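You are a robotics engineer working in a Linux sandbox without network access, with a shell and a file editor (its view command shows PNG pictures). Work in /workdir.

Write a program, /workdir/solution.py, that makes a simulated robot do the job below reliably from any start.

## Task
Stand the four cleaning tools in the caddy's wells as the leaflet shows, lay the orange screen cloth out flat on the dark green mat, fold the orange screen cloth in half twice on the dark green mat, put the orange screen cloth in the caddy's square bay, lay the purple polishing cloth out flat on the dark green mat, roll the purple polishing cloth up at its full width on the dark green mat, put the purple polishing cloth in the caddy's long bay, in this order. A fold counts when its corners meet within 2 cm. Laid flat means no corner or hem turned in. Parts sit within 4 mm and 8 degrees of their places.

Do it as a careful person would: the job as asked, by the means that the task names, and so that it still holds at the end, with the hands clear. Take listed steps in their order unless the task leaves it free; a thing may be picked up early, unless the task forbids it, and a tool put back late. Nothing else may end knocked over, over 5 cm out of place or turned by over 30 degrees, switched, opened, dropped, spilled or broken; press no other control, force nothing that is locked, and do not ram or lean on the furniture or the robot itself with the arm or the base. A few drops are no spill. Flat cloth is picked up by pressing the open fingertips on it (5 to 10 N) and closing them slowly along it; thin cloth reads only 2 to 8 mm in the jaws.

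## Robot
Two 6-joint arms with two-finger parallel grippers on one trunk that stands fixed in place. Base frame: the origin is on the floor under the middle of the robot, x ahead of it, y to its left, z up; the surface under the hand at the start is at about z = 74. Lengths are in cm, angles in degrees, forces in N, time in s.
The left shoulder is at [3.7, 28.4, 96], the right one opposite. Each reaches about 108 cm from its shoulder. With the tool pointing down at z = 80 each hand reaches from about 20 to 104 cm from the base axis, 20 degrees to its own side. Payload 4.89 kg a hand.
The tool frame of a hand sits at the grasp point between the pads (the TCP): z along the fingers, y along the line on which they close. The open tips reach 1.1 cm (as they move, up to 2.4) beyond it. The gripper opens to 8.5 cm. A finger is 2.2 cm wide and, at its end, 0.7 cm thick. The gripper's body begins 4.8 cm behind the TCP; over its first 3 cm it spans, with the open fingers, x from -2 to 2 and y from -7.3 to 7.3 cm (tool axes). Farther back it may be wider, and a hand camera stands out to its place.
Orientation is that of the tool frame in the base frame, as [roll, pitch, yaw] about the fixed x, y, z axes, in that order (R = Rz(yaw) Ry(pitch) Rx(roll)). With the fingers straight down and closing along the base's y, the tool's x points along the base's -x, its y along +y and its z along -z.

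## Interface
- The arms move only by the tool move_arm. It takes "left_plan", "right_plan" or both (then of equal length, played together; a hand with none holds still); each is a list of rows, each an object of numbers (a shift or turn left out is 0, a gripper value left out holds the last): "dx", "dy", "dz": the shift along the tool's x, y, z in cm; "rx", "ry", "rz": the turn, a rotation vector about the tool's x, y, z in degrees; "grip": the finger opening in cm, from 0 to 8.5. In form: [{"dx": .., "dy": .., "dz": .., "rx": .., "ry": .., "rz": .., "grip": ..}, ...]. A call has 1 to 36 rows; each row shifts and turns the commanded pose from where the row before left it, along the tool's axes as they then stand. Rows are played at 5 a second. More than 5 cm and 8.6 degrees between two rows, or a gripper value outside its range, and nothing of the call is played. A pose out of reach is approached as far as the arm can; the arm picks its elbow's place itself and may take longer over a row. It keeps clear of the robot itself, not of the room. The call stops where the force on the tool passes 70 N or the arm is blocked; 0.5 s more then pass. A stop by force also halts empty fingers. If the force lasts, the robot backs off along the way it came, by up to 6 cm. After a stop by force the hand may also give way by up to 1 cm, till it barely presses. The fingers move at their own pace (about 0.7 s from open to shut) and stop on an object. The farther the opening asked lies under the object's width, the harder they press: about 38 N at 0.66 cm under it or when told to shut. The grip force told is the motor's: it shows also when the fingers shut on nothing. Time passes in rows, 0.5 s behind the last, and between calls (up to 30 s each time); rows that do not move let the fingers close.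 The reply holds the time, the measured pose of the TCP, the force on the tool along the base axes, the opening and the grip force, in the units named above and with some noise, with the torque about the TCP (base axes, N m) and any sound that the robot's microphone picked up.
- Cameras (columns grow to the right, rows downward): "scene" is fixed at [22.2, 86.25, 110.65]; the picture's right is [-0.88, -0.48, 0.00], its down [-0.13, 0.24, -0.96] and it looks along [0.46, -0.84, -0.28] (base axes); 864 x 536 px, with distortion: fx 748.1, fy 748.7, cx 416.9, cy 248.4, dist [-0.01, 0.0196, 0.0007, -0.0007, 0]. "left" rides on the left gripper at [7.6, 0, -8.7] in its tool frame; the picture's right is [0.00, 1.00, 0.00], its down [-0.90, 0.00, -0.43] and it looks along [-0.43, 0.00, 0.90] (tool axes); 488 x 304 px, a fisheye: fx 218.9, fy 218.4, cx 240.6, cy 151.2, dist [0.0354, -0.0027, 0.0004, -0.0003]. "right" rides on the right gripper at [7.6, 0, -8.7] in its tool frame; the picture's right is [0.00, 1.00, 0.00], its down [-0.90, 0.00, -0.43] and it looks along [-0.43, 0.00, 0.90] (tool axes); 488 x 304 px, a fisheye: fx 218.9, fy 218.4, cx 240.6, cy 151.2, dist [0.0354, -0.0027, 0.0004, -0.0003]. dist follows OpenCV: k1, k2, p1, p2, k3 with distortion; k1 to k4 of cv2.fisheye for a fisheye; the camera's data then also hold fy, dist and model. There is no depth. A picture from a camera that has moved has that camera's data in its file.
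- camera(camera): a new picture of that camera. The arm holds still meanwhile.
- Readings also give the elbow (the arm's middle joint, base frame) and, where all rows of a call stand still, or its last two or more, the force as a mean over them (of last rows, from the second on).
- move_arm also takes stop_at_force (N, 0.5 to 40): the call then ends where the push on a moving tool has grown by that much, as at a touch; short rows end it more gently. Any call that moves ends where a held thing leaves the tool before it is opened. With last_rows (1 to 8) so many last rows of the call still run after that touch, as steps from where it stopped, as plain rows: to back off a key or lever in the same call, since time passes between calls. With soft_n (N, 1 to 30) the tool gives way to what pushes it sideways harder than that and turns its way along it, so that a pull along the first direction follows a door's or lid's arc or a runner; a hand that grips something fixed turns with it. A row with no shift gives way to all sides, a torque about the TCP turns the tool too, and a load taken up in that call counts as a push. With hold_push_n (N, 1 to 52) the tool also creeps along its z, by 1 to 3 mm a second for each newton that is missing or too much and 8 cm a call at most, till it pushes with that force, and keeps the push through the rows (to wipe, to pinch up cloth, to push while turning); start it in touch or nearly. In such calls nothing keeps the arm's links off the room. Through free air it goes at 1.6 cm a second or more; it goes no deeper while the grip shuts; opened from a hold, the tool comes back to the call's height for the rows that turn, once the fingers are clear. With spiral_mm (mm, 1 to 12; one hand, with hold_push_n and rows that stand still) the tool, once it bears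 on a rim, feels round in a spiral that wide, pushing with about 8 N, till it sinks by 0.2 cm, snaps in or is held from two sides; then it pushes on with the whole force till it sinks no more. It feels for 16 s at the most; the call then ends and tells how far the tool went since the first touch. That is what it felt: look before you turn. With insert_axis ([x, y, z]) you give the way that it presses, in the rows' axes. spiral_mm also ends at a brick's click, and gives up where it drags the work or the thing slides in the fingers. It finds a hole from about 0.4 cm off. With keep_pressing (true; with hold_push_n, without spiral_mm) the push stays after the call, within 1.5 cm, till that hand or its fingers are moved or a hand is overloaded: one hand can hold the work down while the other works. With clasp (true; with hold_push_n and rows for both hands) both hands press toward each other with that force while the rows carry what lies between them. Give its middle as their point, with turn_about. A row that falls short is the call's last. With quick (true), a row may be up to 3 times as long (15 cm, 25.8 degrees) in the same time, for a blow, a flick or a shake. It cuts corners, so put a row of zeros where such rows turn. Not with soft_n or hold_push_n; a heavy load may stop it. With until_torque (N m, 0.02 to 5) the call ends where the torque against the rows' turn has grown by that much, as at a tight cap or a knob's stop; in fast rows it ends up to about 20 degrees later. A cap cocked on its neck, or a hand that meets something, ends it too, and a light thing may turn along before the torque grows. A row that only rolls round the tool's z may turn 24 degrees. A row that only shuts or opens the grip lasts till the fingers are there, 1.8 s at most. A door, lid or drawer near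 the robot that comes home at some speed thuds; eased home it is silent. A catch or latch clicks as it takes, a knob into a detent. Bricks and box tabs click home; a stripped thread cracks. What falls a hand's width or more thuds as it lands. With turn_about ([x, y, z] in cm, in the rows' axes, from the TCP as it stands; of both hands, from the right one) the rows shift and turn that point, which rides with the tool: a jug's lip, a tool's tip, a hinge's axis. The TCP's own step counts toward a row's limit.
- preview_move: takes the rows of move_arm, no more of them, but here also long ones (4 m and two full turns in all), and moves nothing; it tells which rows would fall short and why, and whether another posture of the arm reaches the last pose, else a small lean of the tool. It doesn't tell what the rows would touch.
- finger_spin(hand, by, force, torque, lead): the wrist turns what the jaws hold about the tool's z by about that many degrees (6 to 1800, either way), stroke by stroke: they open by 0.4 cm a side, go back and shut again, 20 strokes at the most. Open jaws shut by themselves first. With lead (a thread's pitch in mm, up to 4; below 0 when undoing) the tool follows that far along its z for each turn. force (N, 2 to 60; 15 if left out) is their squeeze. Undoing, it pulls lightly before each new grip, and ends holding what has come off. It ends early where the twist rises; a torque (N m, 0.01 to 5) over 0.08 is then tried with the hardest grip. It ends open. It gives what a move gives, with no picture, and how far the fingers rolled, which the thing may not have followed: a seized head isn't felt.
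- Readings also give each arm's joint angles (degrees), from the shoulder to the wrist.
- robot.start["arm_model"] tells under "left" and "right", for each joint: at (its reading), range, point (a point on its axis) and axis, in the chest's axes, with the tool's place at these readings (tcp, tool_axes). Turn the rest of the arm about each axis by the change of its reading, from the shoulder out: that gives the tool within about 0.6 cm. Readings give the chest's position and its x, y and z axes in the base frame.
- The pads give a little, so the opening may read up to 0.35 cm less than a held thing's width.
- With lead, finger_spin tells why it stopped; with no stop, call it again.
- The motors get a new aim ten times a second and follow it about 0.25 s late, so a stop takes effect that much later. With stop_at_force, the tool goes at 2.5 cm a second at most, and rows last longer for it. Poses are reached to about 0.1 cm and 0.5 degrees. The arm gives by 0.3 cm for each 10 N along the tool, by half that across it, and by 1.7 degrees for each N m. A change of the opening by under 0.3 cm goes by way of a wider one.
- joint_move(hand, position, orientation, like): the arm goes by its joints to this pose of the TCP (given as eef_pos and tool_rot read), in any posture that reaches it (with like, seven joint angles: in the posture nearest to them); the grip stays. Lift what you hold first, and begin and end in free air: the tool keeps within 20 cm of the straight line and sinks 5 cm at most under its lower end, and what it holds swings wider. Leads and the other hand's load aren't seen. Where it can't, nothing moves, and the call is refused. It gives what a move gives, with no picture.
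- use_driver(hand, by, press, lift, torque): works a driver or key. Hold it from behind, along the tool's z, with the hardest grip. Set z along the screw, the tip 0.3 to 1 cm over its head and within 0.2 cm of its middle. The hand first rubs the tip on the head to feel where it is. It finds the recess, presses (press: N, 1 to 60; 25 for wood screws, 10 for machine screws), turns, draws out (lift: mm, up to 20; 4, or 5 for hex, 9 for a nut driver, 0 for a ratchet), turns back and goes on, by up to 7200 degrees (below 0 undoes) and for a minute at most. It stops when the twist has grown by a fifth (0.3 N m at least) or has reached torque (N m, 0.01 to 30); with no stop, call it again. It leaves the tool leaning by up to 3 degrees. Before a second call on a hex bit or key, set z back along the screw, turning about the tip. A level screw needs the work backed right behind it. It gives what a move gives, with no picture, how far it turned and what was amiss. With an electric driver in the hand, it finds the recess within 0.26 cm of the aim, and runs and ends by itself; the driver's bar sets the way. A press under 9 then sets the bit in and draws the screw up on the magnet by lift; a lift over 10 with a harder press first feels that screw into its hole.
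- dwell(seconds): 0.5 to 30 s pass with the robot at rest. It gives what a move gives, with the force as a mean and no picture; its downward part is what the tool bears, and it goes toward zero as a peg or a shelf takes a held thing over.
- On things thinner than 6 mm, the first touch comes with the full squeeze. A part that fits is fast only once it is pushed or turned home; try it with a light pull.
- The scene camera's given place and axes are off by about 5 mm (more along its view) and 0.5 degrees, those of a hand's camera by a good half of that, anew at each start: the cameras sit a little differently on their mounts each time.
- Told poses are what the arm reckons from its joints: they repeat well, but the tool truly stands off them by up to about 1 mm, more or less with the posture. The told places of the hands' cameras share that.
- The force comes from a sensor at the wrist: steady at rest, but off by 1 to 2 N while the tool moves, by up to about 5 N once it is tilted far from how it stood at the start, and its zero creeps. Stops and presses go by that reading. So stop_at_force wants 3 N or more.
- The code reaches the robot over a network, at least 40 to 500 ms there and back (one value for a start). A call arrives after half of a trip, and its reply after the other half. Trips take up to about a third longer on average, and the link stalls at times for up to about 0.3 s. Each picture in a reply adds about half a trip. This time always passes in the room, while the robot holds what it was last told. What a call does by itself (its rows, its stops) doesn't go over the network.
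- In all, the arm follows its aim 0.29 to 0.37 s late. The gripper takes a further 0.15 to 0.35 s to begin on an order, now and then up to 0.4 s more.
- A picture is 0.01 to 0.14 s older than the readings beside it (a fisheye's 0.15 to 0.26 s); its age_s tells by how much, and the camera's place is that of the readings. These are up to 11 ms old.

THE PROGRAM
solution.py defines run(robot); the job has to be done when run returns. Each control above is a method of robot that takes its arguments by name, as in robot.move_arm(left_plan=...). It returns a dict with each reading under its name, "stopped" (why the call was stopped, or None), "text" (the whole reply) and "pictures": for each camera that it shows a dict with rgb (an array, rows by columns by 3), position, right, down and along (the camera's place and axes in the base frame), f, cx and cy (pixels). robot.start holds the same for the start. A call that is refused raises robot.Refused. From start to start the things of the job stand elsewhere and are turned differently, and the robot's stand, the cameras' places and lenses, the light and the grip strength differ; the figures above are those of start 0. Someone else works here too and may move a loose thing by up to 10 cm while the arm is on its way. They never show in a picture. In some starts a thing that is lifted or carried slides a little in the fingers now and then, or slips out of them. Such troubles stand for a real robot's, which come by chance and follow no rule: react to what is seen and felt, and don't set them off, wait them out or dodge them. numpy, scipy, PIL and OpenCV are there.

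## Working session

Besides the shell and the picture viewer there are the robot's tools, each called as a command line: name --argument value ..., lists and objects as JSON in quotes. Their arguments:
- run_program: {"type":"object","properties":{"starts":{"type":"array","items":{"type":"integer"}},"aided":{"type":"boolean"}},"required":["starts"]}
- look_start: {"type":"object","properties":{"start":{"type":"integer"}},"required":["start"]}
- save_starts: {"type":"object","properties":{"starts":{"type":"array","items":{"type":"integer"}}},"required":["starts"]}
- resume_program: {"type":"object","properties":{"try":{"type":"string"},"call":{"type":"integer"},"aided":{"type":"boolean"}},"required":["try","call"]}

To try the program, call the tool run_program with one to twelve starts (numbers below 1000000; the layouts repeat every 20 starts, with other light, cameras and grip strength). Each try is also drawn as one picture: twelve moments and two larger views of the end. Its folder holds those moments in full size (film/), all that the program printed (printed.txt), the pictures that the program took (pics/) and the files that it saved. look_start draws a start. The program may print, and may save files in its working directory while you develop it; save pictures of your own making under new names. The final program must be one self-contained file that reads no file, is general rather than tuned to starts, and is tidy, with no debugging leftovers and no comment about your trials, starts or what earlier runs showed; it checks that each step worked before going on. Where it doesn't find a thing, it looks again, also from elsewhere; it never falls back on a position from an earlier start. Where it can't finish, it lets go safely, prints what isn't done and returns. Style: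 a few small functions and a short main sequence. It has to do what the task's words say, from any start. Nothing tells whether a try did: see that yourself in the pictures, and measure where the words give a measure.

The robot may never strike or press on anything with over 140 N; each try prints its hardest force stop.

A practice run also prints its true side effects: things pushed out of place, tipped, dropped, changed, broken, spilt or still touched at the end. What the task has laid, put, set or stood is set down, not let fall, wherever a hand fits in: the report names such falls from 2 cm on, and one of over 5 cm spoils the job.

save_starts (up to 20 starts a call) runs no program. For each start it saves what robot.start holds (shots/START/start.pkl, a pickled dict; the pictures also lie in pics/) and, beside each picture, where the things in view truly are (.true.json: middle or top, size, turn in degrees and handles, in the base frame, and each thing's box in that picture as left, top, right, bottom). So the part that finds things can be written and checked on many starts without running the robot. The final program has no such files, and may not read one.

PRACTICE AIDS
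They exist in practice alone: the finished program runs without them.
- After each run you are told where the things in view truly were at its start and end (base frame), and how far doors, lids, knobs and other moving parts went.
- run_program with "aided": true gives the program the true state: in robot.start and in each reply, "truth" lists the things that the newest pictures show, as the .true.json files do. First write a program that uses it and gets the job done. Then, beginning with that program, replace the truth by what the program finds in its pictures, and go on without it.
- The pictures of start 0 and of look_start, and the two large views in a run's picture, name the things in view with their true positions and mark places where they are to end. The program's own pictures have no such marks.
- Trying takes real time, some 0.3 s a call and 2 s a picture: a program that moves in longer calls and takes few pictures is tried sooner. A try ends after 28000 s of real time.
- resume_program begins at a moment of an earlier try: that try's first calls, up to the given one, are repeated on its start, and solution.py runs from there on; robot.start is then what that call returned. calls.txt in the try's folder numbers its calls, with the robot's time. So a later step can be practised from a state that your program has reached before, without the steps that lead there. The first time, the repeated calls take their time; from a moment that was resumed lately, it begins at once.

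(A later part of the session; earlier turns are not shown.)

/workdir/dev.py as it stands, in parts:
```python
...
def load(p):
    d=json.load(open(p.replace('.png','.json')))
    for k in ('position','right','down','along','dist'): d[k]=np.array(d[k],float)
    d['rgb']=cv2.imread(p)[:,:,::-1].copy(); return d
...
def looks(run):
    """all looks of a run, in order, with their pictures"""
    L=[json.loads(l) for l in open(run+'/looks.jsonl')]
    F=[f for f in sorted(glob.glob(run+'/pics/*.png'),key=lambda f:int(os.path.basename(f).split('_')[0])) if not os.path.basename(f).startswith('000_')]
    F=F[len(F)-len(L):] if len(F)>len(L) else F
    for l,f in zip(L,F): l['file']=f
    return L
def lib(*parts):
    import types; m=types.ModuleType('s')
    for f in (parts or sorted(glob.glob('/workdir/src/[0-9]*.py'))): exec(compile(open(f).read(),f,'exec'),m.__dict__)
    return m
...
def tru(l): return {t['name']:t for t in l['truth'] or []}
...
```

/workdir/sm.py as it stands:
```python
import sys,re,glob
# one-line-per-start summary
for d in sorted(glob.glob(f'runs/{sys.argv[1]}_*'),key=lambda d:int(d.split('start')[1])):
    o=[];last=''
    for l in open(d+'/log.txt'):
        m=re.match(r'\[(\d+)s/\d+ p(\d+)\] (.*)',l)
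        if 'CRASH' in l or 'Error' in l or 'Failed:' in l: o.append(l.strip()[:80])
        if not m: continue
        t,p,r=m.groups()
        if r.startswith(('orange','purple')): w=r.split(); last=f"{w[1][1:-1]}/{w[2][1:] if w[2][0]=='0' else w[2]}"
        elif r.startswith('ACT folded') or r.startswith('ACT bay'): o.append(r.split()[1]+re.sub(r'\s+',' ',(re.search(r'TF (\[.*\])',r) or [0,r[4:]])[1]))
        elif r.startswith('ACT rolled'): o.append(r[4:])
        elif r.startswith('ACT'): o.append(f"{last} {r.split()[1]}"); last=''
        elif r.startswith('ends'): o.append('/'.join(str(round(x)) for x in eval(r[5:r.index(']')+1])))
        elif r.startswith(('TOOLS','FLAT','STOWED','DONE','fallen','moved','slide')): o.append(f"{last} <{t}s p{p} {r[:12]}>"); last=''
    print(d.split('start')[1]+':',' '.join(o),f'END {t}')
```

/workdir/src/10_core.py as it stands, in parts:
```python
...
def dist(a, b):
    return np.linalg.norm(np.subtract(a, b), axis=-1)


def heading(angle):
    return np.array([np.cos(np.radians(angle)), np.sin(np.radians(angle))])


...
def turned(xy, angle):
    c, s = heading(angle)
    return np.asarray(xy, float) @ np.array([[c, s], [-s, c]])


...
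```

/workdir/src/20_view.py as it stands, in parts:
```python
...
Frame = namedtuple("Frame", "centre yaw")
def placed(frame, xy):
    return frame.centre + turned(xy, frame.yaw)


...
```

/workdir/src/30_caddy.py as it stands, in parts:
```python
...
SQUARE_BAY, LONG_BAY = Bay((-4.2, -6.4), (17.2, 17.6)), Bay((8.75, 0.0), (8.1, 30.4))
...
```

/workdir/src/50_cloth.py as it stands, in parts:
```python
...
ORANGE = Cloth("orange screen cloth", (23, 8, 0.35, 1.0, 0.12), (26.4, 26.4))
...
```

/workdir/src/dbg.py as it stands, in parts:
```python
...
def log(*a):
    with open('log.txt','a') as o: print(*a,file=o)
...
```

run_program --starts '[0,1,5,11,12,13,14,15,16,17,18,19]' --aided true

```text
start 0: the program ran to its end; ended at 1403 s after 560 calls; force stops 0; side effects: none; picture: runs/036_start0/film.png
truly, at the start (base frame, cm): cleaning caddy middle [68.2, -45.0, 75.7], turned 48.0 degrees; swab tube middle [59.6, -15.4, 78.2], turned -163.0 degrees; screen cleaner bottle middle [75.0, 1.6, 80.2], turned -169.0 degrees; keyboard brush middle [66.7, -21.4, 80.0], turned -119.0 degrees; air blower middle [75.6, -7.4, 80.3], turned 142.0 degrees; orange screen cloth middle [55.5, 38.3, 75.9], its own corners [[58.2, 39.1, 74.1], [61.3, 30.7, 74.1], [55.3, 28.0, 77.8], [46.9, 48.0, 74.2]], 31% lying open; dark green mat top [64.8, 2.0, 74.0], turned -90.0 degrees; caddy's square bay top [70.1, -52.5, 74.4], turned 48.0 degrees; purple polishing cloth middle [86.5, 33.8, 75.8], its own corners [[82.1, 31.4, 74.1], [86.7, 22.9, 74.1], [93.9, 29.3, 74.3], [84.5, 34.3, 78.7]], 28% lying open
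truly, at the end (base frame, cm): cleaning caddy middle [68.3, -44.9, 75.7], turned 48.0 degrees; swab tube middle [60.1, -45.8, 78.6], turned -161.0 degrees; screen cleaner bottle middle [52.4, -44.0, 80.6], turned -167.0 degrees; keyboard brush middle [65.7, -39.8, 80.4], turned -118.0 degrees; air blower middle [58.2, -38.5, 80.7], turned 132.0 degrees; orange screen cloth middle [70.3, -52.8, 75.0], its own corners [[78.8, -50.0, 75.0], [77.7, -51.0, 75.5], [79.2, -52.2, 74.5], [79.3, -50.9, 74.8]], 27% lying open; dark green mat top [64.8, 2.0, 74.0], turned -90.0 degrees; caddy's square bay top [70.2, -52.3, 74.4], turned 48.0 degrees; purple polishing cloth middle [86.5, 33.8, 75.8], its own corners [[82.1, 31.4, 74.1], [86.7, 22.9, 74.1], [93.9, 29.3, 74.3], [84.5, 34.3, 78.7]], 28% lying open; caddy's long bay top [74.2, -38.4, 74.4], turned 48.0 degrees
Stopped, because END. Not done: standing the tools in their wells; folding and stowing the orange cloth; rolling and stowing the purple cloth.

start 1: the program ran to its end; ended at 1360 s after 603 calls; force stops 0; side effects: none; picture: runs/036_start1/film.png
truly, at the start (base frame, cm): cleaning caddy middle [79.8, -43.9, 75.7], turned 26.0 degrees; swab tube middle [76.2, -18.6, 78.2], turned 27.0 degrees; screen cleaner bottle middle [69.8, -4.2, 80.2], turned -138.0 degrees; keyboard brush middle [65.6, -19.6, 80.0], turned -68.0 degrees; air blower middle [81.3, -11.4, 80.3], turned 174.0 degrees; orange screen cloth middle [68.9, 36.1, 76.7], its own corners [[69.9, 37.5, 74.1], [72.6, 29.4, 74.1], [74.0, 28.1, 74.1], [63.6, 41.3, 76.3]], 15% lying open; dark green mat top [74.8, 2.0, 74.0], turned -90.0 degrees; caddy's square bay top [78.9, -51.5, 74.4], turned 26.0 degrees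; purple polishing cloth middle [89.1, 42.1, 75.8], its own corners [[83.8, 39.5, 74.1], [88.1, 31.8, 76.5], [95.6, 36.1, 74.2], [89.2, 51.7, 74.1]], 31% lying open; caddy's long bay top [87.7, -40.1, 74.4], turned 26.0 degrees
truly, at the end (base frame, cm): cleaning caddy middle [79.8, -43.9, 75.7], turned 26.0 degrees; swab tube middle [71.9, -41.8, 78.6], turned 27.0 degrees; screen cleaner bottle middle [65.4, -37.1, 80.6], turned -133.0 degrees; keyboard brush middle [79.2, -38.1, 80.4], turned -66.0 degrees; air blower middle [72.9, -34.2, 80.7], turned -166.0 degrees; orange screen cloth middle [71.3, -0.4, 74.4], its own corners [[60.7, -13.3, 74.7], [58.7, 12.5, 74.5], [84.8, 12.2, 74.1], [81.2, -12.3, 74.1]], 88% lying open; dark green mat top [74.8, 2.0, 74.0], turned -90.0 degrees; caddy's square bay top [78.8, -51.5, 74.4], turned 26.0 degrees; purple polishing cloth middle [89.1, 42.1, 75.8], its own corners [[83.8, 39.5, 74.1], [88.1, 31.8, 76.5], [95.6, 36.1, 74.2], [89.2, 51.7, 74.1]], 31% lying open; caddy's long bay top [87.7, -40.1, 74.4], turned 26.0 degrees
Stopped, because the orange screen cloth would not lie flat. Not done: standing the tools in their wells; folding and stowing the orange cloth; rolling and stowing the purple cloth.

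start 5: the program ran to its end; ended at 1382 s after 553 calls; force stops 0; side effects: none; picture: runs/036_start5/film.png
truly, at the start (base frame, cm): cleaning caddy middle [81.5, -47.1, 75.7], turned -174.0 degrees; swab tube middle [74.7, -9.8, 78.2], turned -79.0 degrees; screen cleaner bottle middle [97.3, 1.0, 80.2], turned -20.0 degrees; keyboard brush middle [69.9, -23.9, 80.0], turned -108.0 degrees; air blower middle [88.6, -18.0, 80.3], turned 109.0 degrees; orange screen cloth middle [67.9, 26.1, 76.0], its own corners [[70.0, 27.3, 74.4], [70.0, 18.8, 74.1], [71.7, 15.9, 77.0], [59.0, 32.8, 74.2]], 26% lying open; dark green mat top [74.8, 2.0, 74.0], turned -90.0 degrees; caddy's square bay top [85.0, -40.3, 74.4], turned -174.0 degrees; purple polishing cloth middle [94.8, 34.0, 75.7], its own corners [[88.1, 33.0, 74.1], [90.5, 22.8, 74.1], [98.5, 25.4, 74.9], [96.9, 35.8, 79.7]], 34% lying open; caddy's long bay top [72.8, -48.1, 74.4], turned -174.0 degrees
truly, at the end (base frame, cm): cleaning caddy middle [81.5, -47.1, 75.7], turned -174.0 degrees; swab tube middle [88.2, -51.8, 78.6], turned -79.0 degrees; screen cleaner bottle middle [92.8, -58.3, 80.6], turned -39.0 degrees; keyboard brush middle [80.1, -52.7, 80.4], turned -108.0 degrees; air blower middle [84.9, -58.6, 80.7], turned 110.0 degrees; orange screen cloth middle [78.5, -41.6, 76.1], its own corners [[68.8, -46.1, 76.1], [79.2, -35.1, 77.8], [74.9, -32.1, 77.3], [74.2, -41.8, 74.5]], 36% lying open; dark green mat top [74.8, 2.0, 74.0], turned -90.0 degrees; caddy's square bay top [85.0, -40.3, 74.4], turned -174.0 degrees; purple polishing cloth middle [76.9, 7.2, 74.2], its own corners [[59.8, -5.1, 74.2], [59.2, 19.0, 74.5], [94.6, 19.2, 74.6], [94.7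, -4.1, 74.1]], 96% lying open; caddy's long bay top [72.8, -48.1, 74.4], turned -174.0 degrees; leaflet middle [111.6, -25.8, 87.3], turned -90.0 degrees
Stopped, because the purple polishing cloth would not lie flat. Not done: standing the tools in their wells; folding and stowing the orange cloth; rolling and stowing the purple cloth.

start 11: the program ran to its end; ended at 1198 s after 502 calls; force stops 0; side effects: none; picture: runs/036_start11/film.png
truly, at the start (base frame, cm): cleaning caddy middle [78.9, -41.0, 75.7], turned -127.0 degrees; swab tube middle [76.4, -4.2, 78.2], turned -86.0 degrees; screen cleaner bottle middle [85.9, -13.7, 80.2], turned -130.0 degrees; keyboard brush middle [69.8, -14.8, 80.0], turned -68.0 degrees; air blower middle [85.3, 8.1, 80.3], turned 76.0 degrees; orange screen cloth middle [68.4, 44.4, 76.4], its own corners [[70.6, 43.8, 74.1], [66.9, 36.2, 74.1], [64.7, 37.5, 74.8], [61.9, 53.6, 74.2]], 19% lying open; dark green mat top [74.8, 7.0, 74.0], turned -90.0 degrees; caddy's square bay top [76.3, -33.9, 74.4], turned -127.0 degrees; purple polishing cloth middle [91.3, 37.1, 76.0], its own corners [[88.4, 34.1, 74.1], [92.3, 27.8, 74.9], [99.1, 33.6, 74.1], [89.4, 36.1, 78.0]], 22% lying open; caddy's long bay top [73.6, -48.1, 74.4], turned -127.0 degrees
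truly, at the end (base frame, cm): cleaning caddy middle [79.0, -40.8, 75.7], turned -126.0 degrees; swab tube middle [87.0, -39.0, 78.6], turned -84.0 degrees; screen cleaner bottle middle [94.8, -40.1, 80.6], turned -130.0 degrees; keyboard brush middle [82.1, -45.7, 80.4], turned -69.0 degrees; air blower middle [89.6, -46.2, 80.7], turned 26.0 degrees; orange screen cloth middle [70.1, -0.3, 75.2], its own corners [[62.3, -2.7, 74.1], [73.4, -10.5, 74.5], [70.3, -0.9, 74.1], [64.1, -5.1, 74.5]], 27% lying open; dark green mat top [74.8, 7.0, 74.0], turned -90.0 degrees; caddy's square bay top [76.4, -33.6, 74.4], turned -126.0 degrees; purple polishing cloth middle [91.3, 37.1, 76.0], its own corners [[88.4, 34.1, 74.1], [92.3, 27.8, 74.9], [99.1, 33.6, 74.1], [89.4, 36.1, 78.0]], 22% lying open; caddy's long bay top [73.8, -47.8, 74.4], turned -126.0 degrees
Stopped, because END. Not done: standing the tools in their wells; folding and stowing the orange cloth; rolling and stowing the purple cloth.

start 12: the program ran to its end; ended at 1387 s after 555 calls; force stops 0; side effects: none; picture: runs/036_start12/film.png
truly, at the start (base frame, cm): cleaning caddy middle [73.7, -50.7, 75.7], turned -88.0 degrees; swab tube middle [69.5, -10.3, 78.2], turned -5.0 degrees; screen cleaner bottle middle [77.1, -12.3, 80.2], turned 83.0 degrees; keyboard brush middle [69.8, -25.5, 80.0], turned -61.0 degrees; air blower middle [80.7, 1.3, 80.3], turned 143.0 degrees; orange screen cloth middle [64.7, 32.8, 76.2], its own corners [[66.5, 32.8, 74.3], [66.6, 24.1, 74.1], [63.5, 24.5, 74.1], [57.5, 40.6, 74.1]], 22% lying open; dark green mat top [69.8, -3.0, 74.0], turned -90.0 degrees; caddy's square bay top [67.1, -46.7, 74.4], turned -88.0 degrees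; purple polishing cloth middle [88.7, 28.8, 75.6], its own corners [[83.5, 25.5, 74.1], [87.3, 16.3, 74.2], [93.5, 22.4, 75.5], [92.9, 33.8, 74.1]], 33% lying open; caddy's long bay top [74.0, -59.4, 74.4], turned -88.0 degrees
truly, at the end (base frame, cm): cleaning caddy middle [73.5, -50.5, 75.7], turned -87.0 degrees; swab tube middle [78.5, -44.0, 78.6], turned -4.0 degrees; screen cleaner bottle middle [85.4, -39.9, 80.6], turned 83.0 degrees; keyboard brush middle [78.8, -52.3, 80.4], turned -61.0 degrees; air blower middle [85.1, -47.8, 80.7], turned 173.0 degrees; orange screen cloth middle [66.0, -6.2, 75.1], its own corners [[59.3, -13.3, 74.1], [67.7, -7.5, 75.1], [77.6, -13.7, 74.1], [61.1, -5.1, 75.9]], 37% lying open; dark green mat top [69.8, -3.0, 74.0], turned -90.0 degrees; caddy's square bay top [66.9, -46.6, 74.4], turned -87.0 degrees; purple polishing cloth middle [88.7, 28.8, 75.6], its own corners [[83.5, 25.5, 74.1], [87.3, 16.3, 74.2], [93.5, 22.4, 75.5], [92.9, 33.8, 74.1]], 33% lying open; caddy's long bay top [73.9, -59.3, 74.4], turned -87.0 degrees
Stopped, because END. Not done: standing the tools in their wells; folding and stowing the orange cloth; rolling and stowing the purple cloth.

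start 13: the program ran to its end; ended at 1351 s after 528 calls; force stops 0; side effects: none; picture: runs/036_start13/film.png
truly, at the start (base frame, cm): cleaning caddy middle [70.4, -39.9, 75.7], turned 13.0 degrees; swab tube middle [55.9, -5.5, 78.2], turned 91.0 degrees; screen cleaner bottle middle [84.0, -12.9, 80.2], turned 78.0 degrees; keyboard brush middle [61.2, -18.4, 80.0], turned -108.0 degrees; air blower middle [75.2, -10.1, 80.3], turned 107.0 degrees; orange screen cloth middle [61.7, 40.3, 76.2], its own corners [[64.0, 40.3, 74.1], [62.0, 31.5, 74.1], [59.5, 32.8, 74.6], [56.0, 49.4, 74.1]], 19% lying open; dark green mat top [69.8, 7.0, 74.0], turned -90.0 degrees; caddy's square bay top [67.7, -47.1, 74.4], turned 13.0 degrees; purple polishing cloth middle [86.2, 35.0, 75.9], its own corners [[81.6, 34.4, 74.1], [85.8, 25.0, 74.1], [93.4, 28.2, 74.1], [87.1, 35.3, 81.4]], 29% lying open; caddy's long bay top [78.9, -38.0, 74.4], turned 13.0 degrees
truly, at the end (base frame, cm): cleaning caddy middle [70.2, -39.8, 75.7], turned 12.0 degrees; swab tube middle [63.0, -35.7, 78.6], turned 91.0 degrees; screen cleaner bottle middle [57.9, -29.8, 80.6], turned 79.0 degrees; keyboard brush middle [71.1, -34.1, 80.4], turned -107.0 degrees; air blower middle [65.7, -28.6, 80.7], turned 56.0 degrees; orange screen cloth middle [65.5, 2.2, 74.9], its own corners [[60.0, -4.6, 74.8], [62.5, -5.5, 74.6], [58.3, -4.2, 74.1], [59.5, -2.0, 74.9]], 24% lying open; dark green mat top [69.8, 7.0, 74.0], turned -90.0 degrees; caddy's square bay top [67.5, -46.9, 74.4], turned 12.0 degrees; purple polishing cloth middle [86.2, 35.0, 75.9], its own corners [[81.6, 34.4, 74.1], [85.8, 25.0, 74.1], [93.4, 28.2, 74.1], [87.1, 35.3, 81.4]], 29%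 lying open; caddy's long bay top [78.8, -38.0, 74.4], turned 12.0 degrees; leaflet middle [104.9, -7.6, 87.3], turned -89.0 degrees
Stopped, because END. Not done: standing the tools in their wells; folding and stowing the orange cloth; rolling and stowing the purple cloth.

start 14: the program ran to its end; ended at 1368 s after 579 calls; force stops 0; side effects: none; picture: runs/036_start14/film.png
truly, at the start (base frame, cm): cleaning caddy middle [67.0, -48.9, 75.7], turned -104.0 degrees; swab tube middle [68.1, -14.6, 78.2], turned 92.0 degrees; screen cleaner bottle middle [67.0, -21.9, 80.2], turned -141.0 degrees; keyboard brush middle [62.9, -28.6, 80.0], turned -86.0 degrees; air blower middle [76.1, -8.4, 80.3], turned 62.0 degrees; orange screen cloth middle [55.5, 25.9, 76.1], its own corners [[57.5, 25.9, 74.1], [54.5, 17.5, 74.1], [55.7, 18.1, 74.3], [48.9, 35.0, 74.1]], 19% lying open; dark green mat top [64.8, -3.0, 74.0], turned -90.0 degrees; caddy's square bay top [61.8, -43.3, 74.4], turned -104.0 degrees; purple polishing cloth middle [83.0, 26.4, 75.9], its own corners [[76.5, 25.1, 74.1], [76.6, 17.5, 76.4], [88.2, 18.6, 74.3], [93.1, 37.1, 74.1]], 32% lying open; caddy's long bay top [64.9, -57.4, 74.4], turned -104.0 degrees; leaflet middle [98.4, -33.0, 87.3], turned -94.0 degrees
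truly, at the end (base frame, cm): cleaning caddy middle [67.0, -48.9, 75.7], turned -104.0 degrees; swab tube middle [73.7, -44.1, 78.6], turned 52.0 degrees; screen cleaner bottle middle [81.4, -42.0, 80.6], turned -152.0 degrees; keyboard brush middle [71.7, -52.2, 80.4], turned -86.0 degrees; air blower middle [78.9, -49.7, 80.7], turned 72.0 degrees; orange screen cloth middle [65.9, -0.2, 74.3], its own corners [[52.4, 11.6, 74.3], [79.0, 12.9, 74.1], [77.4, -13.9, 74.6], [56.1, -10.1, 74.2]], 91% lying open; dark green mat top [64.8, -3.0, 74.0], turned -90.0 degrees; caddy's square bay top [61.8, -43.3, 74.4], turned -104.0 degrees; purple polishing cloth middle [83.0, 26.4, 75.9], its own corners [[76.5, 25.1, 74.1], [76.6, 17.5, 76.4], [88.2, 18.6, 74.3], [93.1, 37.1, 74.1]], 32% lying open; caddy's long bay top [64.9, -57.4, 74.4], turned -104.0 degrees
Stopped, because the orange screen cloth would not lie flat. Not done: standing the tools in their wells; folding and stowing the orange cloth; rolling and stowing the purple cloth.

start 15: the program ran to its end; ended at 1449 s after 575 calls; force stops 0; side effects: none; picture: runs/036_start15/film.png
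truly, at the start (base frame, cm): cleaning caddy middle [67.0, -50.6, 75.7], turned -172.0 degrees; swab tube middle [62.5, -15.5, 78.2], turned -136.0 degrees; screen cleaner bottle middle [84.8, -18.5, 80.2], turned -155.0 degrees; keyboard brush middle [68.2, -24.7, 80.0], turned -87.0 degrees; air blower middle [60.3, -8.5, 80.3], turned -67.0 degrees; orange screen cloth middle [57.6, 31.8, 76.0], its own corners [[59.6, 32.2, 74.3], [59.6, 24.3, 74.1], [61.9, 22.5, 77.4], [49.8, 39.8, 74.1]], 24% lying open; dark green mat top [64.8, -3.0, 74.0], turned -90.0 degrees; caddy's square bay top [70.4, -43.7, 74.4], turned -172.0 degrees; purple polishing cloth middle [78.8, 24.2, 76.0], its own corners [[74.2, 22.5, 74.1], [79.5, 13.8, 74.1], [85.6, 19.6, 76.0], [76.3, 22.6, 77.8]], 24% lying open; caddy's long bay top [58.4, -51.8, 74.4], turned -172.0 degrees
truly, at the end (base frame, cm): cleaning caddy middle [67.0, -50.6, 75.7], turned -172.0 degrees; swab tube middle [73.9, -55.2, 78.6], turned -116.0 degrees; screen cleaner bottle middle [78.6, -61.6, 80.6], turned -155.0 degrees; keyboard brush middle [65.7, -56.1, 80.4], turned -88.0 degrees; air blower middle [70.7, -62.1, 80.7], turned -66.0 degrees; orange screen cloth middle [64.3, -0.9, 74.9], its own corners [[65.1, 17.6, 74.1], [54.1, -2.2, 74.4], [64.0, -18.8, 74.2], [59.7, -1.0, 74.9]], 37% lying open; dark green mat top [64.8, -3.0, 74.0], turned -90.0 degrees; caddy's square bay top [70.4, -43.7, 74.4], turned -172.0 degrees; purple polishing cloth middle [78.8, 24.2, 76.0], its own corners [[74.2, 22.5, 74.1], [77.8, 14.0, 74.1], [85.6, 19.6, 76.0], [76.3, 22.6, 77.8]], 24% lying open; caddy's long bay top [58.4, -51.8, 74.4], turned -172.0 degrees; leaflet middle [100.8, -31.3, 87.3], turned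 -88.0 degrees
Stopped, because the orange screen cloth would not lie flat. Not done: standing the tools in their wells; folding and stowing the orange cloth; rolling and stowing the purple cloth.

start 16: the program ran to its end; ended at 1376 s after 490 calls; force stops 0; side effects: none; picture: runs/036_start16/film.png
truly, at the start (base frame, cm): cleaning caddy middle [59.9, -47.3, 75.7], turned 106.0 degrees; swab tube middle [42.9, -24.0, 78.2], turned -36.0 degrees; screen cleaner bottle middle [64.7, -21.9, 80.2], turned -175.0 degrees; keyboard brush middle [49.5, -24.3, 80.0], turned -102.0 degrees; air blower middle [72.2, -22.7, 80.3], turned 90.0 degrees; orange screen cloth middle [49.4, 30.2, 76.3], its own corners [[51.5, 30.8, 74.1], [50.7, 21.9, 74.1], [47.9, 22.5, 75.2], [41.5, 37.9, 74.1]], 17% lying open; dark green mat top [54.8, -3.0, 74.0], turned -90.0 degrees; caddy's square bay top [67.2, -49.6, 74.4], turned 106.0 degrees; purple polishing cloth middle [71.6, 26.2, 75.6], its own corners [[66.6, 24.6, 74.1], [70.5, 14.9, 74.1], [77.2, 20.0, 74.9], [73.9, 38.7, 74.1]], 33% lying open; caddy's long bay top [57.4, -39.0, 74.4], turned 106.0 degrees; leaflet middle [90.3, -23.9, 87.3], turned -90.0 degrees
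truly, at the end (base frame, cm): cleaning caddy middle [60.3, -47.1, 75.7], turned 106.0 degrees; swab tube middle [56.9, -54.6, 78.6], turned -37.0 degrees; screen cleaner bottle middle [51.1, -60.1, 80.6], turned -168.0 degrees; keyboard brush middle [54.5, -46.7, 80.4], turned -102.0 degrees; air blower middle [49.5, -52.3, 80.7], turned 129.0 degrees; orange screen cloth middle [57.3, -1.2, 74.3], its own corners [[69.4, 12.6, 74.1], [71.0, -14.0, 74.1], [45.7, -13.7, 74.1], [44.2, 10.6, 75.2]], 97% lying open; dark green mat top [54.8, -3.0, 74.0], turned -90.0 degrees; caddy's square bay top [67.6, -49.3, 74.4], turned 106.0 degrees; purple polishing cloth middle [71.9, 26.3, 75.7], its own corners [[66.2, 24.2, 74.1], [75.2, 17.7, 74.1], [77.4, 20.3, 74.5], [73.9, 38.7, 74.1]], 32% lying open; caddy's long bay top [57.9, -38.6, 74.4], turned 106.0 degrees; leaflet middle [90.3, -23.9, 87.3], turned -90.0 degrees
Stopped, because the orange screen cloth would not lie flat. Not done: standing the tools in their wells; folding and stowing the orange cloth; rolling and stowing the purple cloth.

start 17: the program ran to its end; ended at 1355 s after 516 calls; force stops 0; side effects: none; picture: runs/036_start17/film.png
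truly, at the start (base frame, cm): cleaning caddy middle [67.1, -54.0, 75.7], turned 70.0 degrees; swab tube middle [58.7, -22.0, 78.2], turned 135.0 degrees; screen cleaner bottle middle [68.3, -31.5, 80.2], turned 11.0 degrees; keyboard brush middle [54.5, -30.5, 80.0], turned -77.0 degrees; air blower middle [66.3, -9.0, 80.3], turned 154.0 degrees; orange screen cloth middle [58.8, 24.4, 76.2], its own corners [[59.9, 26.0, 74.1], [63.0, 18.4, 74.1], [65.7, 15.9, 75.1], [47.6, 30.0, 74.2]], 27% lying open; dark green mat top [64.8, -8.0, 74.0], turned -90.0 degrees; caddy's square bay top [71.7, -60.1, 74.4], turned 70.0 degrees; purple polishing cloth middle [84.6, 20.8, 75.5], its own corners [[78.4, 17.8, 74.1], [82.8, 8.8, 74.1], [90.9, 12.2, 74.1], [93.3, 28.5, 74.1]], 39% lying open; caddy's long bay top [70.2, -45.8, 74.4], turned 70.0 degrees; leaflet middle [98.3, -35.9, 87.3], turned -91.0 degrees
truly, at the end (base frame, cm): cleaning caddy middle [67.2, -54.0, 75.7], turned 70.0 degrees; swab tube middle [60.0, -57.8, 78.6], turned 136.0 degrees; screen cleaner bottle middle [52.0, -59.0, 80.6], turned 10.0 degrees; keyboard brush middle [62.7, -50.1, 80.4], turned -78.0 degrees; air blower middle [55.4, -51.6, 80.7], turned 163.0 degrees; orange screen cloth middle [71.2, -59.5, 75.3], its own corners [[63.3, -59.4, 76.1], [64.6, -66.2, 76.4], [63.0, -62.3, 74.6], [64.1, -62.8, 75.1]], 26% lying open; dark green mat top [64.8, -8.0, 74.0], turned -90.0 degrees; caddy's square bay top [71.7, -60.1, 74.4], turned 70.0 degrees; purple polishing cloth middle [63.0, -4.1, 74.2], its own corners [[77.2, 8.8, 74.1], [81.1, -15.3, 74.1], [45.7, -16.7, 74.7], [47.6, 6.7, 75.8]], 94% lying open; caddy's long bay top [70.2, -45.8, 74.4], turned 70.0 degrees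; leaflet middle [98.3, -35.9, 87.3], turned -91.0 degrees
Stopped, because the purple polishing cloth would not lie flat. Not done: standing the tools in their wells; folding and stowing the orange cloth; rolling and stowing the purple cloth.

start 18: the program ran to its end; ended at 1423 s after 621 calls; force stops 0; side effects: none; picture: runs/036_start18/film.png
truly, at the start (base frame, cm): cleaning caddy middle [72.4, -34.1, 75.7], turned -95.0 degrees; swab tube middle [77.5, -6.0, 78.2], turned -124.0 degrees; screen cleaner bottle middle [65.3, -13.0, 80.2], turned 72.0 degrees; keyboard brush middle [70.7, -16.0, 80.0], turned -90.0 degrees; air blower middle [92.1, -14.9, 80.3], turned 2.0 degrees; orange screen cloth middle [67.4, 43.4, 76.1], its own corners [[70.4, 44.3, 74.1], [72.1, 36.3, 74.1], [69.4, 31.6, 76.4], [56.5, 50.1, 74.2]], 33% lying open; dark green mat top [74.8, 7.0, 74.0], turned -90.0 degrees; caddy's square bay top [66.4, -29.3, 74.4], turned -95.0 degrees; purple polishing cloth middle [90.8, 45.7, 75.9], its own corners [[86.8, 42.5, 74.1], [91.2, 36.1, 76.7], [98.4, 41.6, 74.1], [89.6, 49.5, 80.1]], 30% lying open; caddy's long bay top [71.6, -42.8, 74.4], turned -95.0 degrees
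truly, at the end (base frame, cm): cleaning caddy middle [72.3, -33.9, 75.7], turned -94.0 degrees; swab tube middle [78.1, -28.1, 78.6], turned -121.0 degrees; screen cleaner bottle middle [85.4, -25.0, 80.6], turned 76.0 degrees; keyboard brush middle [77.5, -36.3, 80.4], turned -90.0 degrees; air blower middle [84.2, -32.7, 80.7], turned 13.0 degrees; orange screen cloth middle [66.1, -30.5, 74.9], its own corners [[58.1, -33.7, 74.5], [59.6, -36.6, 75.2], [59.1, -36.3, 74.6], [60.0, -36.6, 74.5]], 27% lying open; dark green mat top [74.8, 7.0, 74.0], turned -90.0 degrees; caddy's square bay top [66.2, -29.2, 74.4], turned -94.0 degrees; purple polishing cloth middle [90.8, 45.7, 75.9], its own corners [[86.8, 42.5, 74.1], [91.2, 36.1, 76.7], [98.4, 41.6, 74.1], [89.6, 49.5, 80.1]], 30% lying open; caddy's long bay top [71.6, -42.6, 74.4], turned -94.0 degrees
Stopped, because END. Not done: standing the tools in their wells; folding and stowing the orange cloth; rolling and stowing the purple cloth.

start 19: the program ran to its end; ended at 1341 s after 496 calls; force stops 0; side effects: none; picture: runs/036_start19/film.png
truly, at the start (base frame, cm): cleaning caddy middle [57.8, -54.0, 75.7], turned -96.0 degrees; swab tube middle [48.2, -25.7, 78.2], turned 35.0 degrees; screen cleaner bottle middle [58.2, -27.6, 80.2], turned 84.0 degrees; keyboard brush middle [44.9, -32.9, 80.0], turned -93.0 degrees; air blower middle [54.3, -17.7, 80.3], turned -113.0 degrees; orange screen cloth middle [48.7, 27.3, 76.0], its own corners [[51.9, 27.5, 74.1], [54.2, 19.0, 74.1], [50.0, 17.3, 75.0], [39.0, 34.9, 74.1]], 30% lying open; dark green mat top [54.8, -8.0, 74.0], turned -90.0 degrees; caddy's square bay top [51.9, -49.1, 74.4], turned -96.0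 degrees; purple polishing cloth middle [71.9, 22.6, 75.7], its own corners [[66.6, 19.9, 74.1], [73.9, 11.3, 74.2], [80.5, 17.0, 74.1], [79.6, 31.5, 74.1]], 34% lying open; caddy's long bay top [56.8, -62.7, 74.4], turned -96.0 degrees; leaflet middle [86.5, -19.0, 87.3], turned -89.0 degrees
truly, at the end (base frame, cm): cleaning caddy middle [57.8, -54.0, 75.7], turned -96.0 degrees; swab tube middle [63.8, -48.4, 78.6], turned 25.0 degrees; screen cleaner bottle middle [71.1, -45.4, 80.6], turned 84.0 degrees; keyboard brush middle [62.9, -56.7, 80.4], turned -93.0 degrees; air blower middle [69.7, -53.2, 80.7], turned -93.0 degrees; orange screen cloth middle [51.9, -49.7, 75.2], its own corners [[43.4, -53.3, 74.9], [47.2, -53.9, 74.5], [44.9, -55.7, 74.5], [45.7, -56.2, 75.2]], 27% lying open; dark green mat top [54.8, -8.0, 74.0], turned -90.0 degrees; caddy's square bay top [51.9, -49.1, 74.4], turned -96.0 degrees; purple polishing cloth middle [71.9, 22.6, 75.7], its own corners [[66.6, 19.9, 74.1], [73.9, 11.3, 74.2], [80.5, 17.0, 74.1], [79.6, 31.5, 74.1]], 34% lying open; caddy's long bay top [56.8, -62.7, 74.4], turned -96.0 degrees
Stopped, because END. Not done: standing the tools in their wells; folding and stowing the orange cloth; rolling and stowing the purple cloth.
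```

```bash
cd /workdir && cp -r src old/src036 && python3 sm.py 036
```

```text
0:  <228s p35 TOOLS 0> 14.7/.32 open  hang 18.2/.49 lay 6.2/.71 lay 2.1/.97 drag 0.7/.99 <426s p45 FLAT> folded[ 1.7 2.8 24.9 25.7 26.4 27.1] folded[ 1.3 9.4 9.6 9.9 10.7 12.8] 16.8/.3 open  hang  hang 16.0/.35 open  hang  hang  hang 17.6/.51 lay 5.3/.78 lay 1.0/1.0 pat 0.6/1.0 <814s p68 FLAT> folded[ 1.2 2.3 25.2 25.3 26.4 26.5] folded[1.6 2.1 2.4 3.6 4.5 5.9] 17.3/.3 open  hang  hang 16.3/.49 lay 1.5/.96 drag 0.8/.99 <1105s p82 FLAT> folded[ 0.9 1.6 25.1 26. 26.3 27.2] folded[0.6 1.3 2.3 2.8 3.2 3.8] bay[0.3 1.1 1.4 1.6 1.7 1.9]  unstow  back bay[1.2 1.4 1.7 1.8 2.3 2.5] [1398s/2249 p97] Failed: END END 1398
1:  <137s p27 slide -0.8 0>  <190s p35 TOOLS 1> 22.4/.17 open  hang  hang 17.6/.42 lay 17.6/.42 lay 1.5/.95 drag 0.9/1.02 pat 1.1/1.02 smooth 1.6/.94 unroll 1.2/.94 pat 1.2/.94 smooth 1.2/.94 unroll 0.5/.97 <526s p59 FLAT> folded[ 1.4 2. 25.4 25.9 26.7 27.2] folded[0.4 1.7 1.9 2.6 2.7 3. ] bay[0.3 1. 1.1 1.2 1.2 1.8]  unstow  back 18.5/.25 open  hang  hang  hang 16.9/.27 open  hang 16.9/.48 lay 1.7/.98 drag 1.3/1.01 pat 2.0/1.01 smooth 2.4/.94 unroll 2.3/.96 pat 2.4/.97 smooth 13.4/.38 open  hang  hang  hang 15.8/.45 lay 17.2/.49 lay 17.4/.5 lay [1359s/2239 p106] Failed: the orange screen cloth would not lie flat END 1359
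5:  <182s p35 TOOLS 5> 19.5/.27 open  hang 17.1/.5 lay 4.3/.76 lay 5.9/.82 lay 3.2/.86 lay 5.2/.85 lay 3.8/.87 drag 3.0/.92 pat2 3.2/.91 smooth2 1.6/.93 unroll2 1.7/.93 pat2 1.5/.93 smooth2 1.9/.91 lay 4.6/.82 lay 1.9/.9 drag 1.4/1.0 pat 0.3/1.01 <798s p62 FLAT> folded[ 0.6 1.6 25.2 25.5 26.5 26.8] folded[0.5 1.3 1.8 2.1 2.6 3.7] bay[ 5.3 7.1 9. 10.1 15.2 15.3] 20.6/.32 open  hang  hang 13.5/.59 lay 10.7/.65 lay 27.5/.19 open  hang 16.5/.44 lay 8.5/.7 lay 1.6/.97 drag 1.4/.98 pat 1.3/.96 smooth 1.4/.96 unroll [1380s/2284 p93] Failed: the purple polishing cloth would not lie flat END 1380
11:  <90s p21 slide -0.2 0>  <193s p35 TOOLS 11> 18.0/.2 open  hang  hang 17.9/.42 lay 4.2/.85 lay 0.5/1.01 <392s p46 FLAT> folded[ 0.9 1.1 26. 26.6 26.7 27.3] folded[0.5 2.1 2.2 2.2 2.4 4.1] bay[0.4 1.9 2. 2.1 2.1 3.8] 18.3/.26 fetch 21.0/.23 open  hang  hang 19.5/.3 open  hang  hang 17.1/.45 lay 18.2/.45 lay 18.1/.48 lay 7.4/.69 open  hang  hang 17.9/.48 lay 6.5/.76 lay 0.9/1.0 pat 0.6/1.01 <1137s p86 FLAT> folded[ 0.4 0.7 25.7 26. 26.4 26.7] folded[ 3. 7.5 8.2 10.1 10.8 13.6] [1196s/2179 p89] Failed: END END 1196
12:  <214s p35 TOOLS 12> 18.1/.22 open  hang  hang  hang 17.9/.32 open  hang  hang 17.7/.45 lay 6.1/.8 lay 0.8/.98 <531s p53 FLAT> folded[ 1.1 1.8 25.2 25.5 26.3 26.7] folded[2. 2. 2.4 2.7 3.2 3.2] bay[1.9 2.1 2.2 2.3 3.2 3.7] 17.5/.28 fetch 20.6/.19 open  hang  hang  hang 18.4/.45 lay 6.0/.79 lay 2.2/.9 drag 1.3/1.0 pat 1.3/1.0 smooth 5.6/.81 lay 1.7/.95 drag 0.9/.95 pat 0.7/.96 smooth 1.4/.95 unroll 0.6/.97 <1162s p87 FLAT> folded[ 1.1 1.5 25.6 26.4 26.7 27.6] folded[0.7 1.1 2.1 2.4 2.5 2.9] bay[1.4 1.8 2.6 2.6 2.9 3.1]  unstow  back [1384s/2253 p97] Failed: END END 1384
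13:  <220s p35 TOOLS 13> 18.8/.2 open  hang  hang  hang 15.7/.61 lay 1.0/.98 drag 0.8/1.01 <452s p47 FLAT> folded[ 0.5 0.9 26. 26.4 26.5 26.9] folded[0.6 1.1 1.4 1.5 2. 2. ] bay[0.8 1.1 1.1 1.6 1.8 2. ]  unstow  back 15.7/.34 open 22.5/.2 open  hang  hang  hang 17.9/.42 open  hang 15.5/.38 open  hang  hang 16.9/.51 lay 4.3/.84 lay 1.9/.95 drag 0.5/1.0 <1132s p82 FLAT> folded[ 0.6 1.2 25.8 26. 26.2 26.4] folded[1.5 1.7 1.9 2.7 2.7 3.9] bay[1.2 1.4 1.9 2.4 3. 3.6]  unstow  back [1349s/2326 p92] Failed: END END 1349
14:  <183s p35 TOOLS 14> 18.4/.2 open  hang  hang 17.0/.37 open  hang  hang 18.2/.46 lay 5.7/.82 lay 2.9/.94 drag 2.0/.98 pat 3.2/.99 smooth 2.9/.87 unroll 2.7/.92 lay 2.3/.9 drag 2.5/.99 pat 2.4/.99 smooth 2.7/.91 unroll 2.6/.94 pat 2.3/.97 smooth 2.5/.91 lay 2.8/.94 drag 2.1/1.0 pat 2.3/1.01 smooth 3.0/.9 unroll 2.8/.92 lay 2.1/.94 drag 2.0/1.01 pat 2.3/1.01 smooth 2.9/.9 unroll 2.7/.91 lay 2.7/.89 drag 2.2/.99 pat 2.3/.99 smooth 2.7/.9 unroll 2.9/.91 lay 3.4/.85 lay 2.3/.91 drag 2.2/.97 pat 2.4/.96 smooth 2.7/.9 unroll 3.1/.9 lay 2.8/.93 drag 2.0/1.01 pat 2.0/1.01 smooth 2.7/.91 unroll [1366s/1842 p98] Failed: the orange screen cloth would not lie flat END 1366
15:  <200s p35 TOOLS 15> 19.6/.25 open  hang  hang  hang 16.7/.39 open  hang  hang 18.0/.36 open  hang  hang  hang 17.8/.4 open  hang  hang  hang 14.7/.44 lay 6.2/.8 lay 2.3/.91 drag 1.2/.97 pat 0.9/.97 smooth 1.0/.96 unroll 0.7/.97 <933s p77 FLAT> folded[ 0.6 1.7 25.3 25.8 26.2 26.7] folded[0.2 1.1 1.2 3.4 3.7 3.8] bay[0.5 1.4 1.5 1.7 1.8 2. ]  unstow  back 15.7/.33 open  hang  hang 18.7/.38 open 19.5/.39 open  hang  hang [1448s/2546 p100] Failed: the orange screen cloth would not lie flat END 1448
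16:  <231s p32 slide -0.6 0>  <254s p35 TOOLS 16> 23.1/.19 open  hang 17.6/.52 lay 11.6/.67 lay 1.5/.99 pat 1.2/.98 pat 1.1/1.0 smooth 0.7/1.01 centre 0.6/1.01 <520s p48 FLAT> folded[ 0.3 1.4 26.2 26.3 26.8 26.8] folded[ 2.7 7.5 8.4 9.1 10.1 11.9] 18.4/.29 open  hang 15.7/.43 lay 3.9/.87 drag 2.7/.94 pat2 2.3/.94 smooth2 3.0/.86 unroll2 2.5/.89 lay 1.5/.98 drag 0.6/1.01 <916s p67 FLAT> folded[ 0.6 1.3 25.6 26.2 26.5 27.1] folded[1.2 1.6 1.7 1.8 2.1 3.2] bay[0.4 1.5 1.8 2.8 2.9 3.7] 20.0/.25 fetch 20.0/.25 open  hang  hang 17.4/.52 lay 4.8/.78 lay [1374s/2129 p87] Failed: the orange screen cloth would not lie flat END 1374
17:  <201s p35 TOOLS 17> 19.1/.28 open  hang 18.2/.46 lay 18.3/.47 lay 18.2/.47 lay 18.5/.48 open  hang 17.5/.52 lay 5.8/.84 lay 1.6/.98 drag 0.8/.99 <608s p55 FLAT> folded[ 0.5 1.6 26.1 26.2 26.6 26.7] folded[0.9 1.7 1.9 1.9 1.9 2.3] bay[0.8 0.9 0.9 2.3 2.4 3. ]  unstow  back bay[1.3 3.3 3.6 3.7 4.6 6.9] 20.0/.37 open  hang 22.8/.27 open  hang  hang 16.7/.47 lay 14.8/.49 lay 8.3/.8 lay 3.8/.93 drag 3.1/.96 pat 3.3/.92 smooth2 4.5/.87 unroll2 4.3/.87 lay [1353s/2345 p93] Failed: the purple polishing cloth would not lie flat END 1353
18:  <192s p36 TOOLS 18> 14.9/.28 open  hang  hang  hang 17.5/.46 lay 2.0/.89 drag 0.8/.98 <385s p48 FLAT> folded[ 0.7 1. 25.3 25.9 26.3 26.9] folded[0.8 1.4 2. 2. 2.4 2.6] bay[1.3 1.4 1.5 2.3 2.4 3.2]  unstow  back 18.4/.27 open  hang  hang  hang 17.0/.41 lay 9.0/.68 lay 3.0/.87 drag 2.2/.91 pat2 2.5/.92 smooth2 6.5/.75 lay 6.2/.75 lay 6.4/.75 lay 6.4/.75 lay 6.5/.75 lay 6.5/.75 open  hang 18.6/.44 lay 6.6/.68 lay 3.2/.86 lay 1.3/.97 drag 0.7/.99 <1255s p97 FLAT> folded[ 1. 1.5 24.8 25.7 25.9 26.8] folded[0.6 0.6 2.1 2.2 2.6 2.7] bay[0.9 0.9 1. 2.7 3.3 3.4] [1418s/2456 p106] Failed: END END 1418
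19:  <226s p35 TOOLS 19> 17.9/.32 open  hang  hang 16.9/.54 lay 0.8/.98 <401s p44 FLAT> folded[ 0.5 0.7 26.4 26.4 26.8 26.9] folded[0.7 0.8 1.2 1.2 1.5 1.7] bay[0.5 0.6 0.7 0.7 1. 1.2]  unstow  back 13.9/.36 open  hang 15.5/.58 lay 1.4/.97 drag 0.5/1.01 <826s p62 FLAT> folded[ 0.4 0.6 26.3 26.4 26.8 26.9] folded[3.6 3.8 5.4 6.7 9. 9.7] 17.5/.3 open  hang  hang  hang 17.9/.48 lay 2.0/.9 drag 0.8/.97 <1133s p78 FLAT> folded[ 1.1 1.1 25.4 25.8 26.3 26.7] folded[1. 1.3 2.2 2.3 2.8 3. ] bay[1.4 2.7 2.8 2.8 3.6 3.7] [1334s/2062 p87] Failed: END END 1334
```

```bash
cd /workdir && cat > lc.py <<'EOF'
import sys,re
from dev import *
S=lib()
# lc.py RUN : per cycle: variant, pinch widths, corner offsets by layer
f=lambda v:'('+','.join(f'{x:.1f}' for x in v)+')'
for run in sorted(glob.glob(f'runs/{sys.argv[1]}_*'),key=lambda d:int(d.split('start')[1])):
  L={l['n']:l for l in looks(run)}; var='';pin=''
  for line in open(run+'/log.txt'):
    m=re.match(r'\[(\d+)s/\d+ p(\d+)\] (.*)',line)
    if not m: continue
    n=int(m[2])-1; r=m[3]
    if r.startswith('VAR'): var=eval(r[4:])
    if r.startswith('pinched'): pin=r[8:]
    t=tru(L[n]).get(S.ORANGE.name) if n in L else None
    if not t: continue
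    K=np.array(t['own_corners'])
    if r.startswith('FLAT'): c=K.mean(0); order=[int(np.argmax((K-c)[:,:2]@d)) for d in ((-1,1),(1,1),(1,-1),(-1,-1))]
    tag=(r.split()+[''])[1] if r.startswith(('ACT','SNAP')) else ''
    if tag in sys.argv[2].split(','):
        K=K[order]
        if S.dist(K[0],K[2])>20: print(run[-7:],n,var,'f1 L',f(K[0]-K[1]),'R',f(K[3]-K[2]))
        elif K[:,1].mean()>-25 and tag!='over': print('    ',n,tag,pin if tag=='hang2' else '',f(K[0]-[*c[:2],74]),'|',*[f(K[i]-K[0]) for i in (1,2,3)])
        else:
            cad=S.Frame(*pickle.load(open(run+'/state.pkl','rb'))[2]); mid=S.placed(cad,S.SQUARE_BAY.middle)
            if tag=='over': yaw=min((cad.yaw+t for t in (0,90,180,270)),key=lambda a:S.heading(a)@(K.mean(0)[:2]-mid))+90
            K=np.c_[S.turned(K[:,:2]-mid,-yaw),K[:,2]-74.4]
            print('    ',n,tag,(var['stow']+pin) if tag=='over' else '',f(K[0]),'|',*[f(K[i]-K[0]) for i in (1,2,3)],round(t['top_z']-74.4,1) if tag=='bay' else '')
EOF
python3 lc.py 036 folded,hang2,felt | grep -v '^$' | cut -c1-150
```

```text
_start0 45 {'open': 5, 'tilt': 45, 'stow': 'F'} f1 L (1.9,0.6,1.9) R (-0.8,1.5,-0.1)
     46 hang2 [0.84] [0.23] (-6.2,2.2,2.3) | (2.2,8.0,-2.2) (2.2,-11.2,-2.0) (-0.9,-3.1,0.5)
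     47 folded  (-7.7,-4.4,0.1) | (9.1,3.8,0.0) (4.8,-8.3,0.3) (0.0,1.3,0.3)
_start0 68 {'open': 7, 'tilt': 45, 'stow': 'F'} f1 L (-1.2,-0.2,0.2) R (0.1,1.3,1.9)
     69 hang2 [0.32] [0.55] (-7.1,3.0,0.1) | (1.2,1.3,0.0) (2.3,-3.8,0.1) (2.0,-6.3,3.2)
     70 folded  (-6.1,-7.8,0.1) | (1.7,-1.3,0.0) (1.2,1.0,0.5) (0.0,4.0,2.1)
     71 felt  (-6.1,-7.8,0.1) | (1.7,-1.4,0.0) (1.1,1.0,0.5) (0.0,3.9,2.1)
_start0 82 {'open': 5, 'tilt': 0, 'stow': 'F'} f1 L (0.1,0.9,-0.1) R (-0.8,1.2,0.6)
     83 hang2 [0.35] [0.33] (-6.2,2.9,2.5) | (1.5,-1.4,-1.9) (1.9,-1.7,-2.0) (1.0,-2.7,-0.1)
     84 folded  (-6.4,-4.3,0.6) | (2.6,-2.7,-0.4) (2.0,-2.5,-0.5) (0.7,-0.9,0.6)
     85 felt  (-6.4,-4.3,0.4) | (2.7,-2.8,-0.3) (1.8,-2.7,-0.3) (0.6,-1.0,0.2)Traceback (most recent call last):
  File "/workdir/lc.py", line 26, in <module>
    K=np.c_[S.turned(K[:,:2]-mid,-yaw),K[:,2]-74.4]
                                  ^^^
NameError: name 'yaw' is not defined
```

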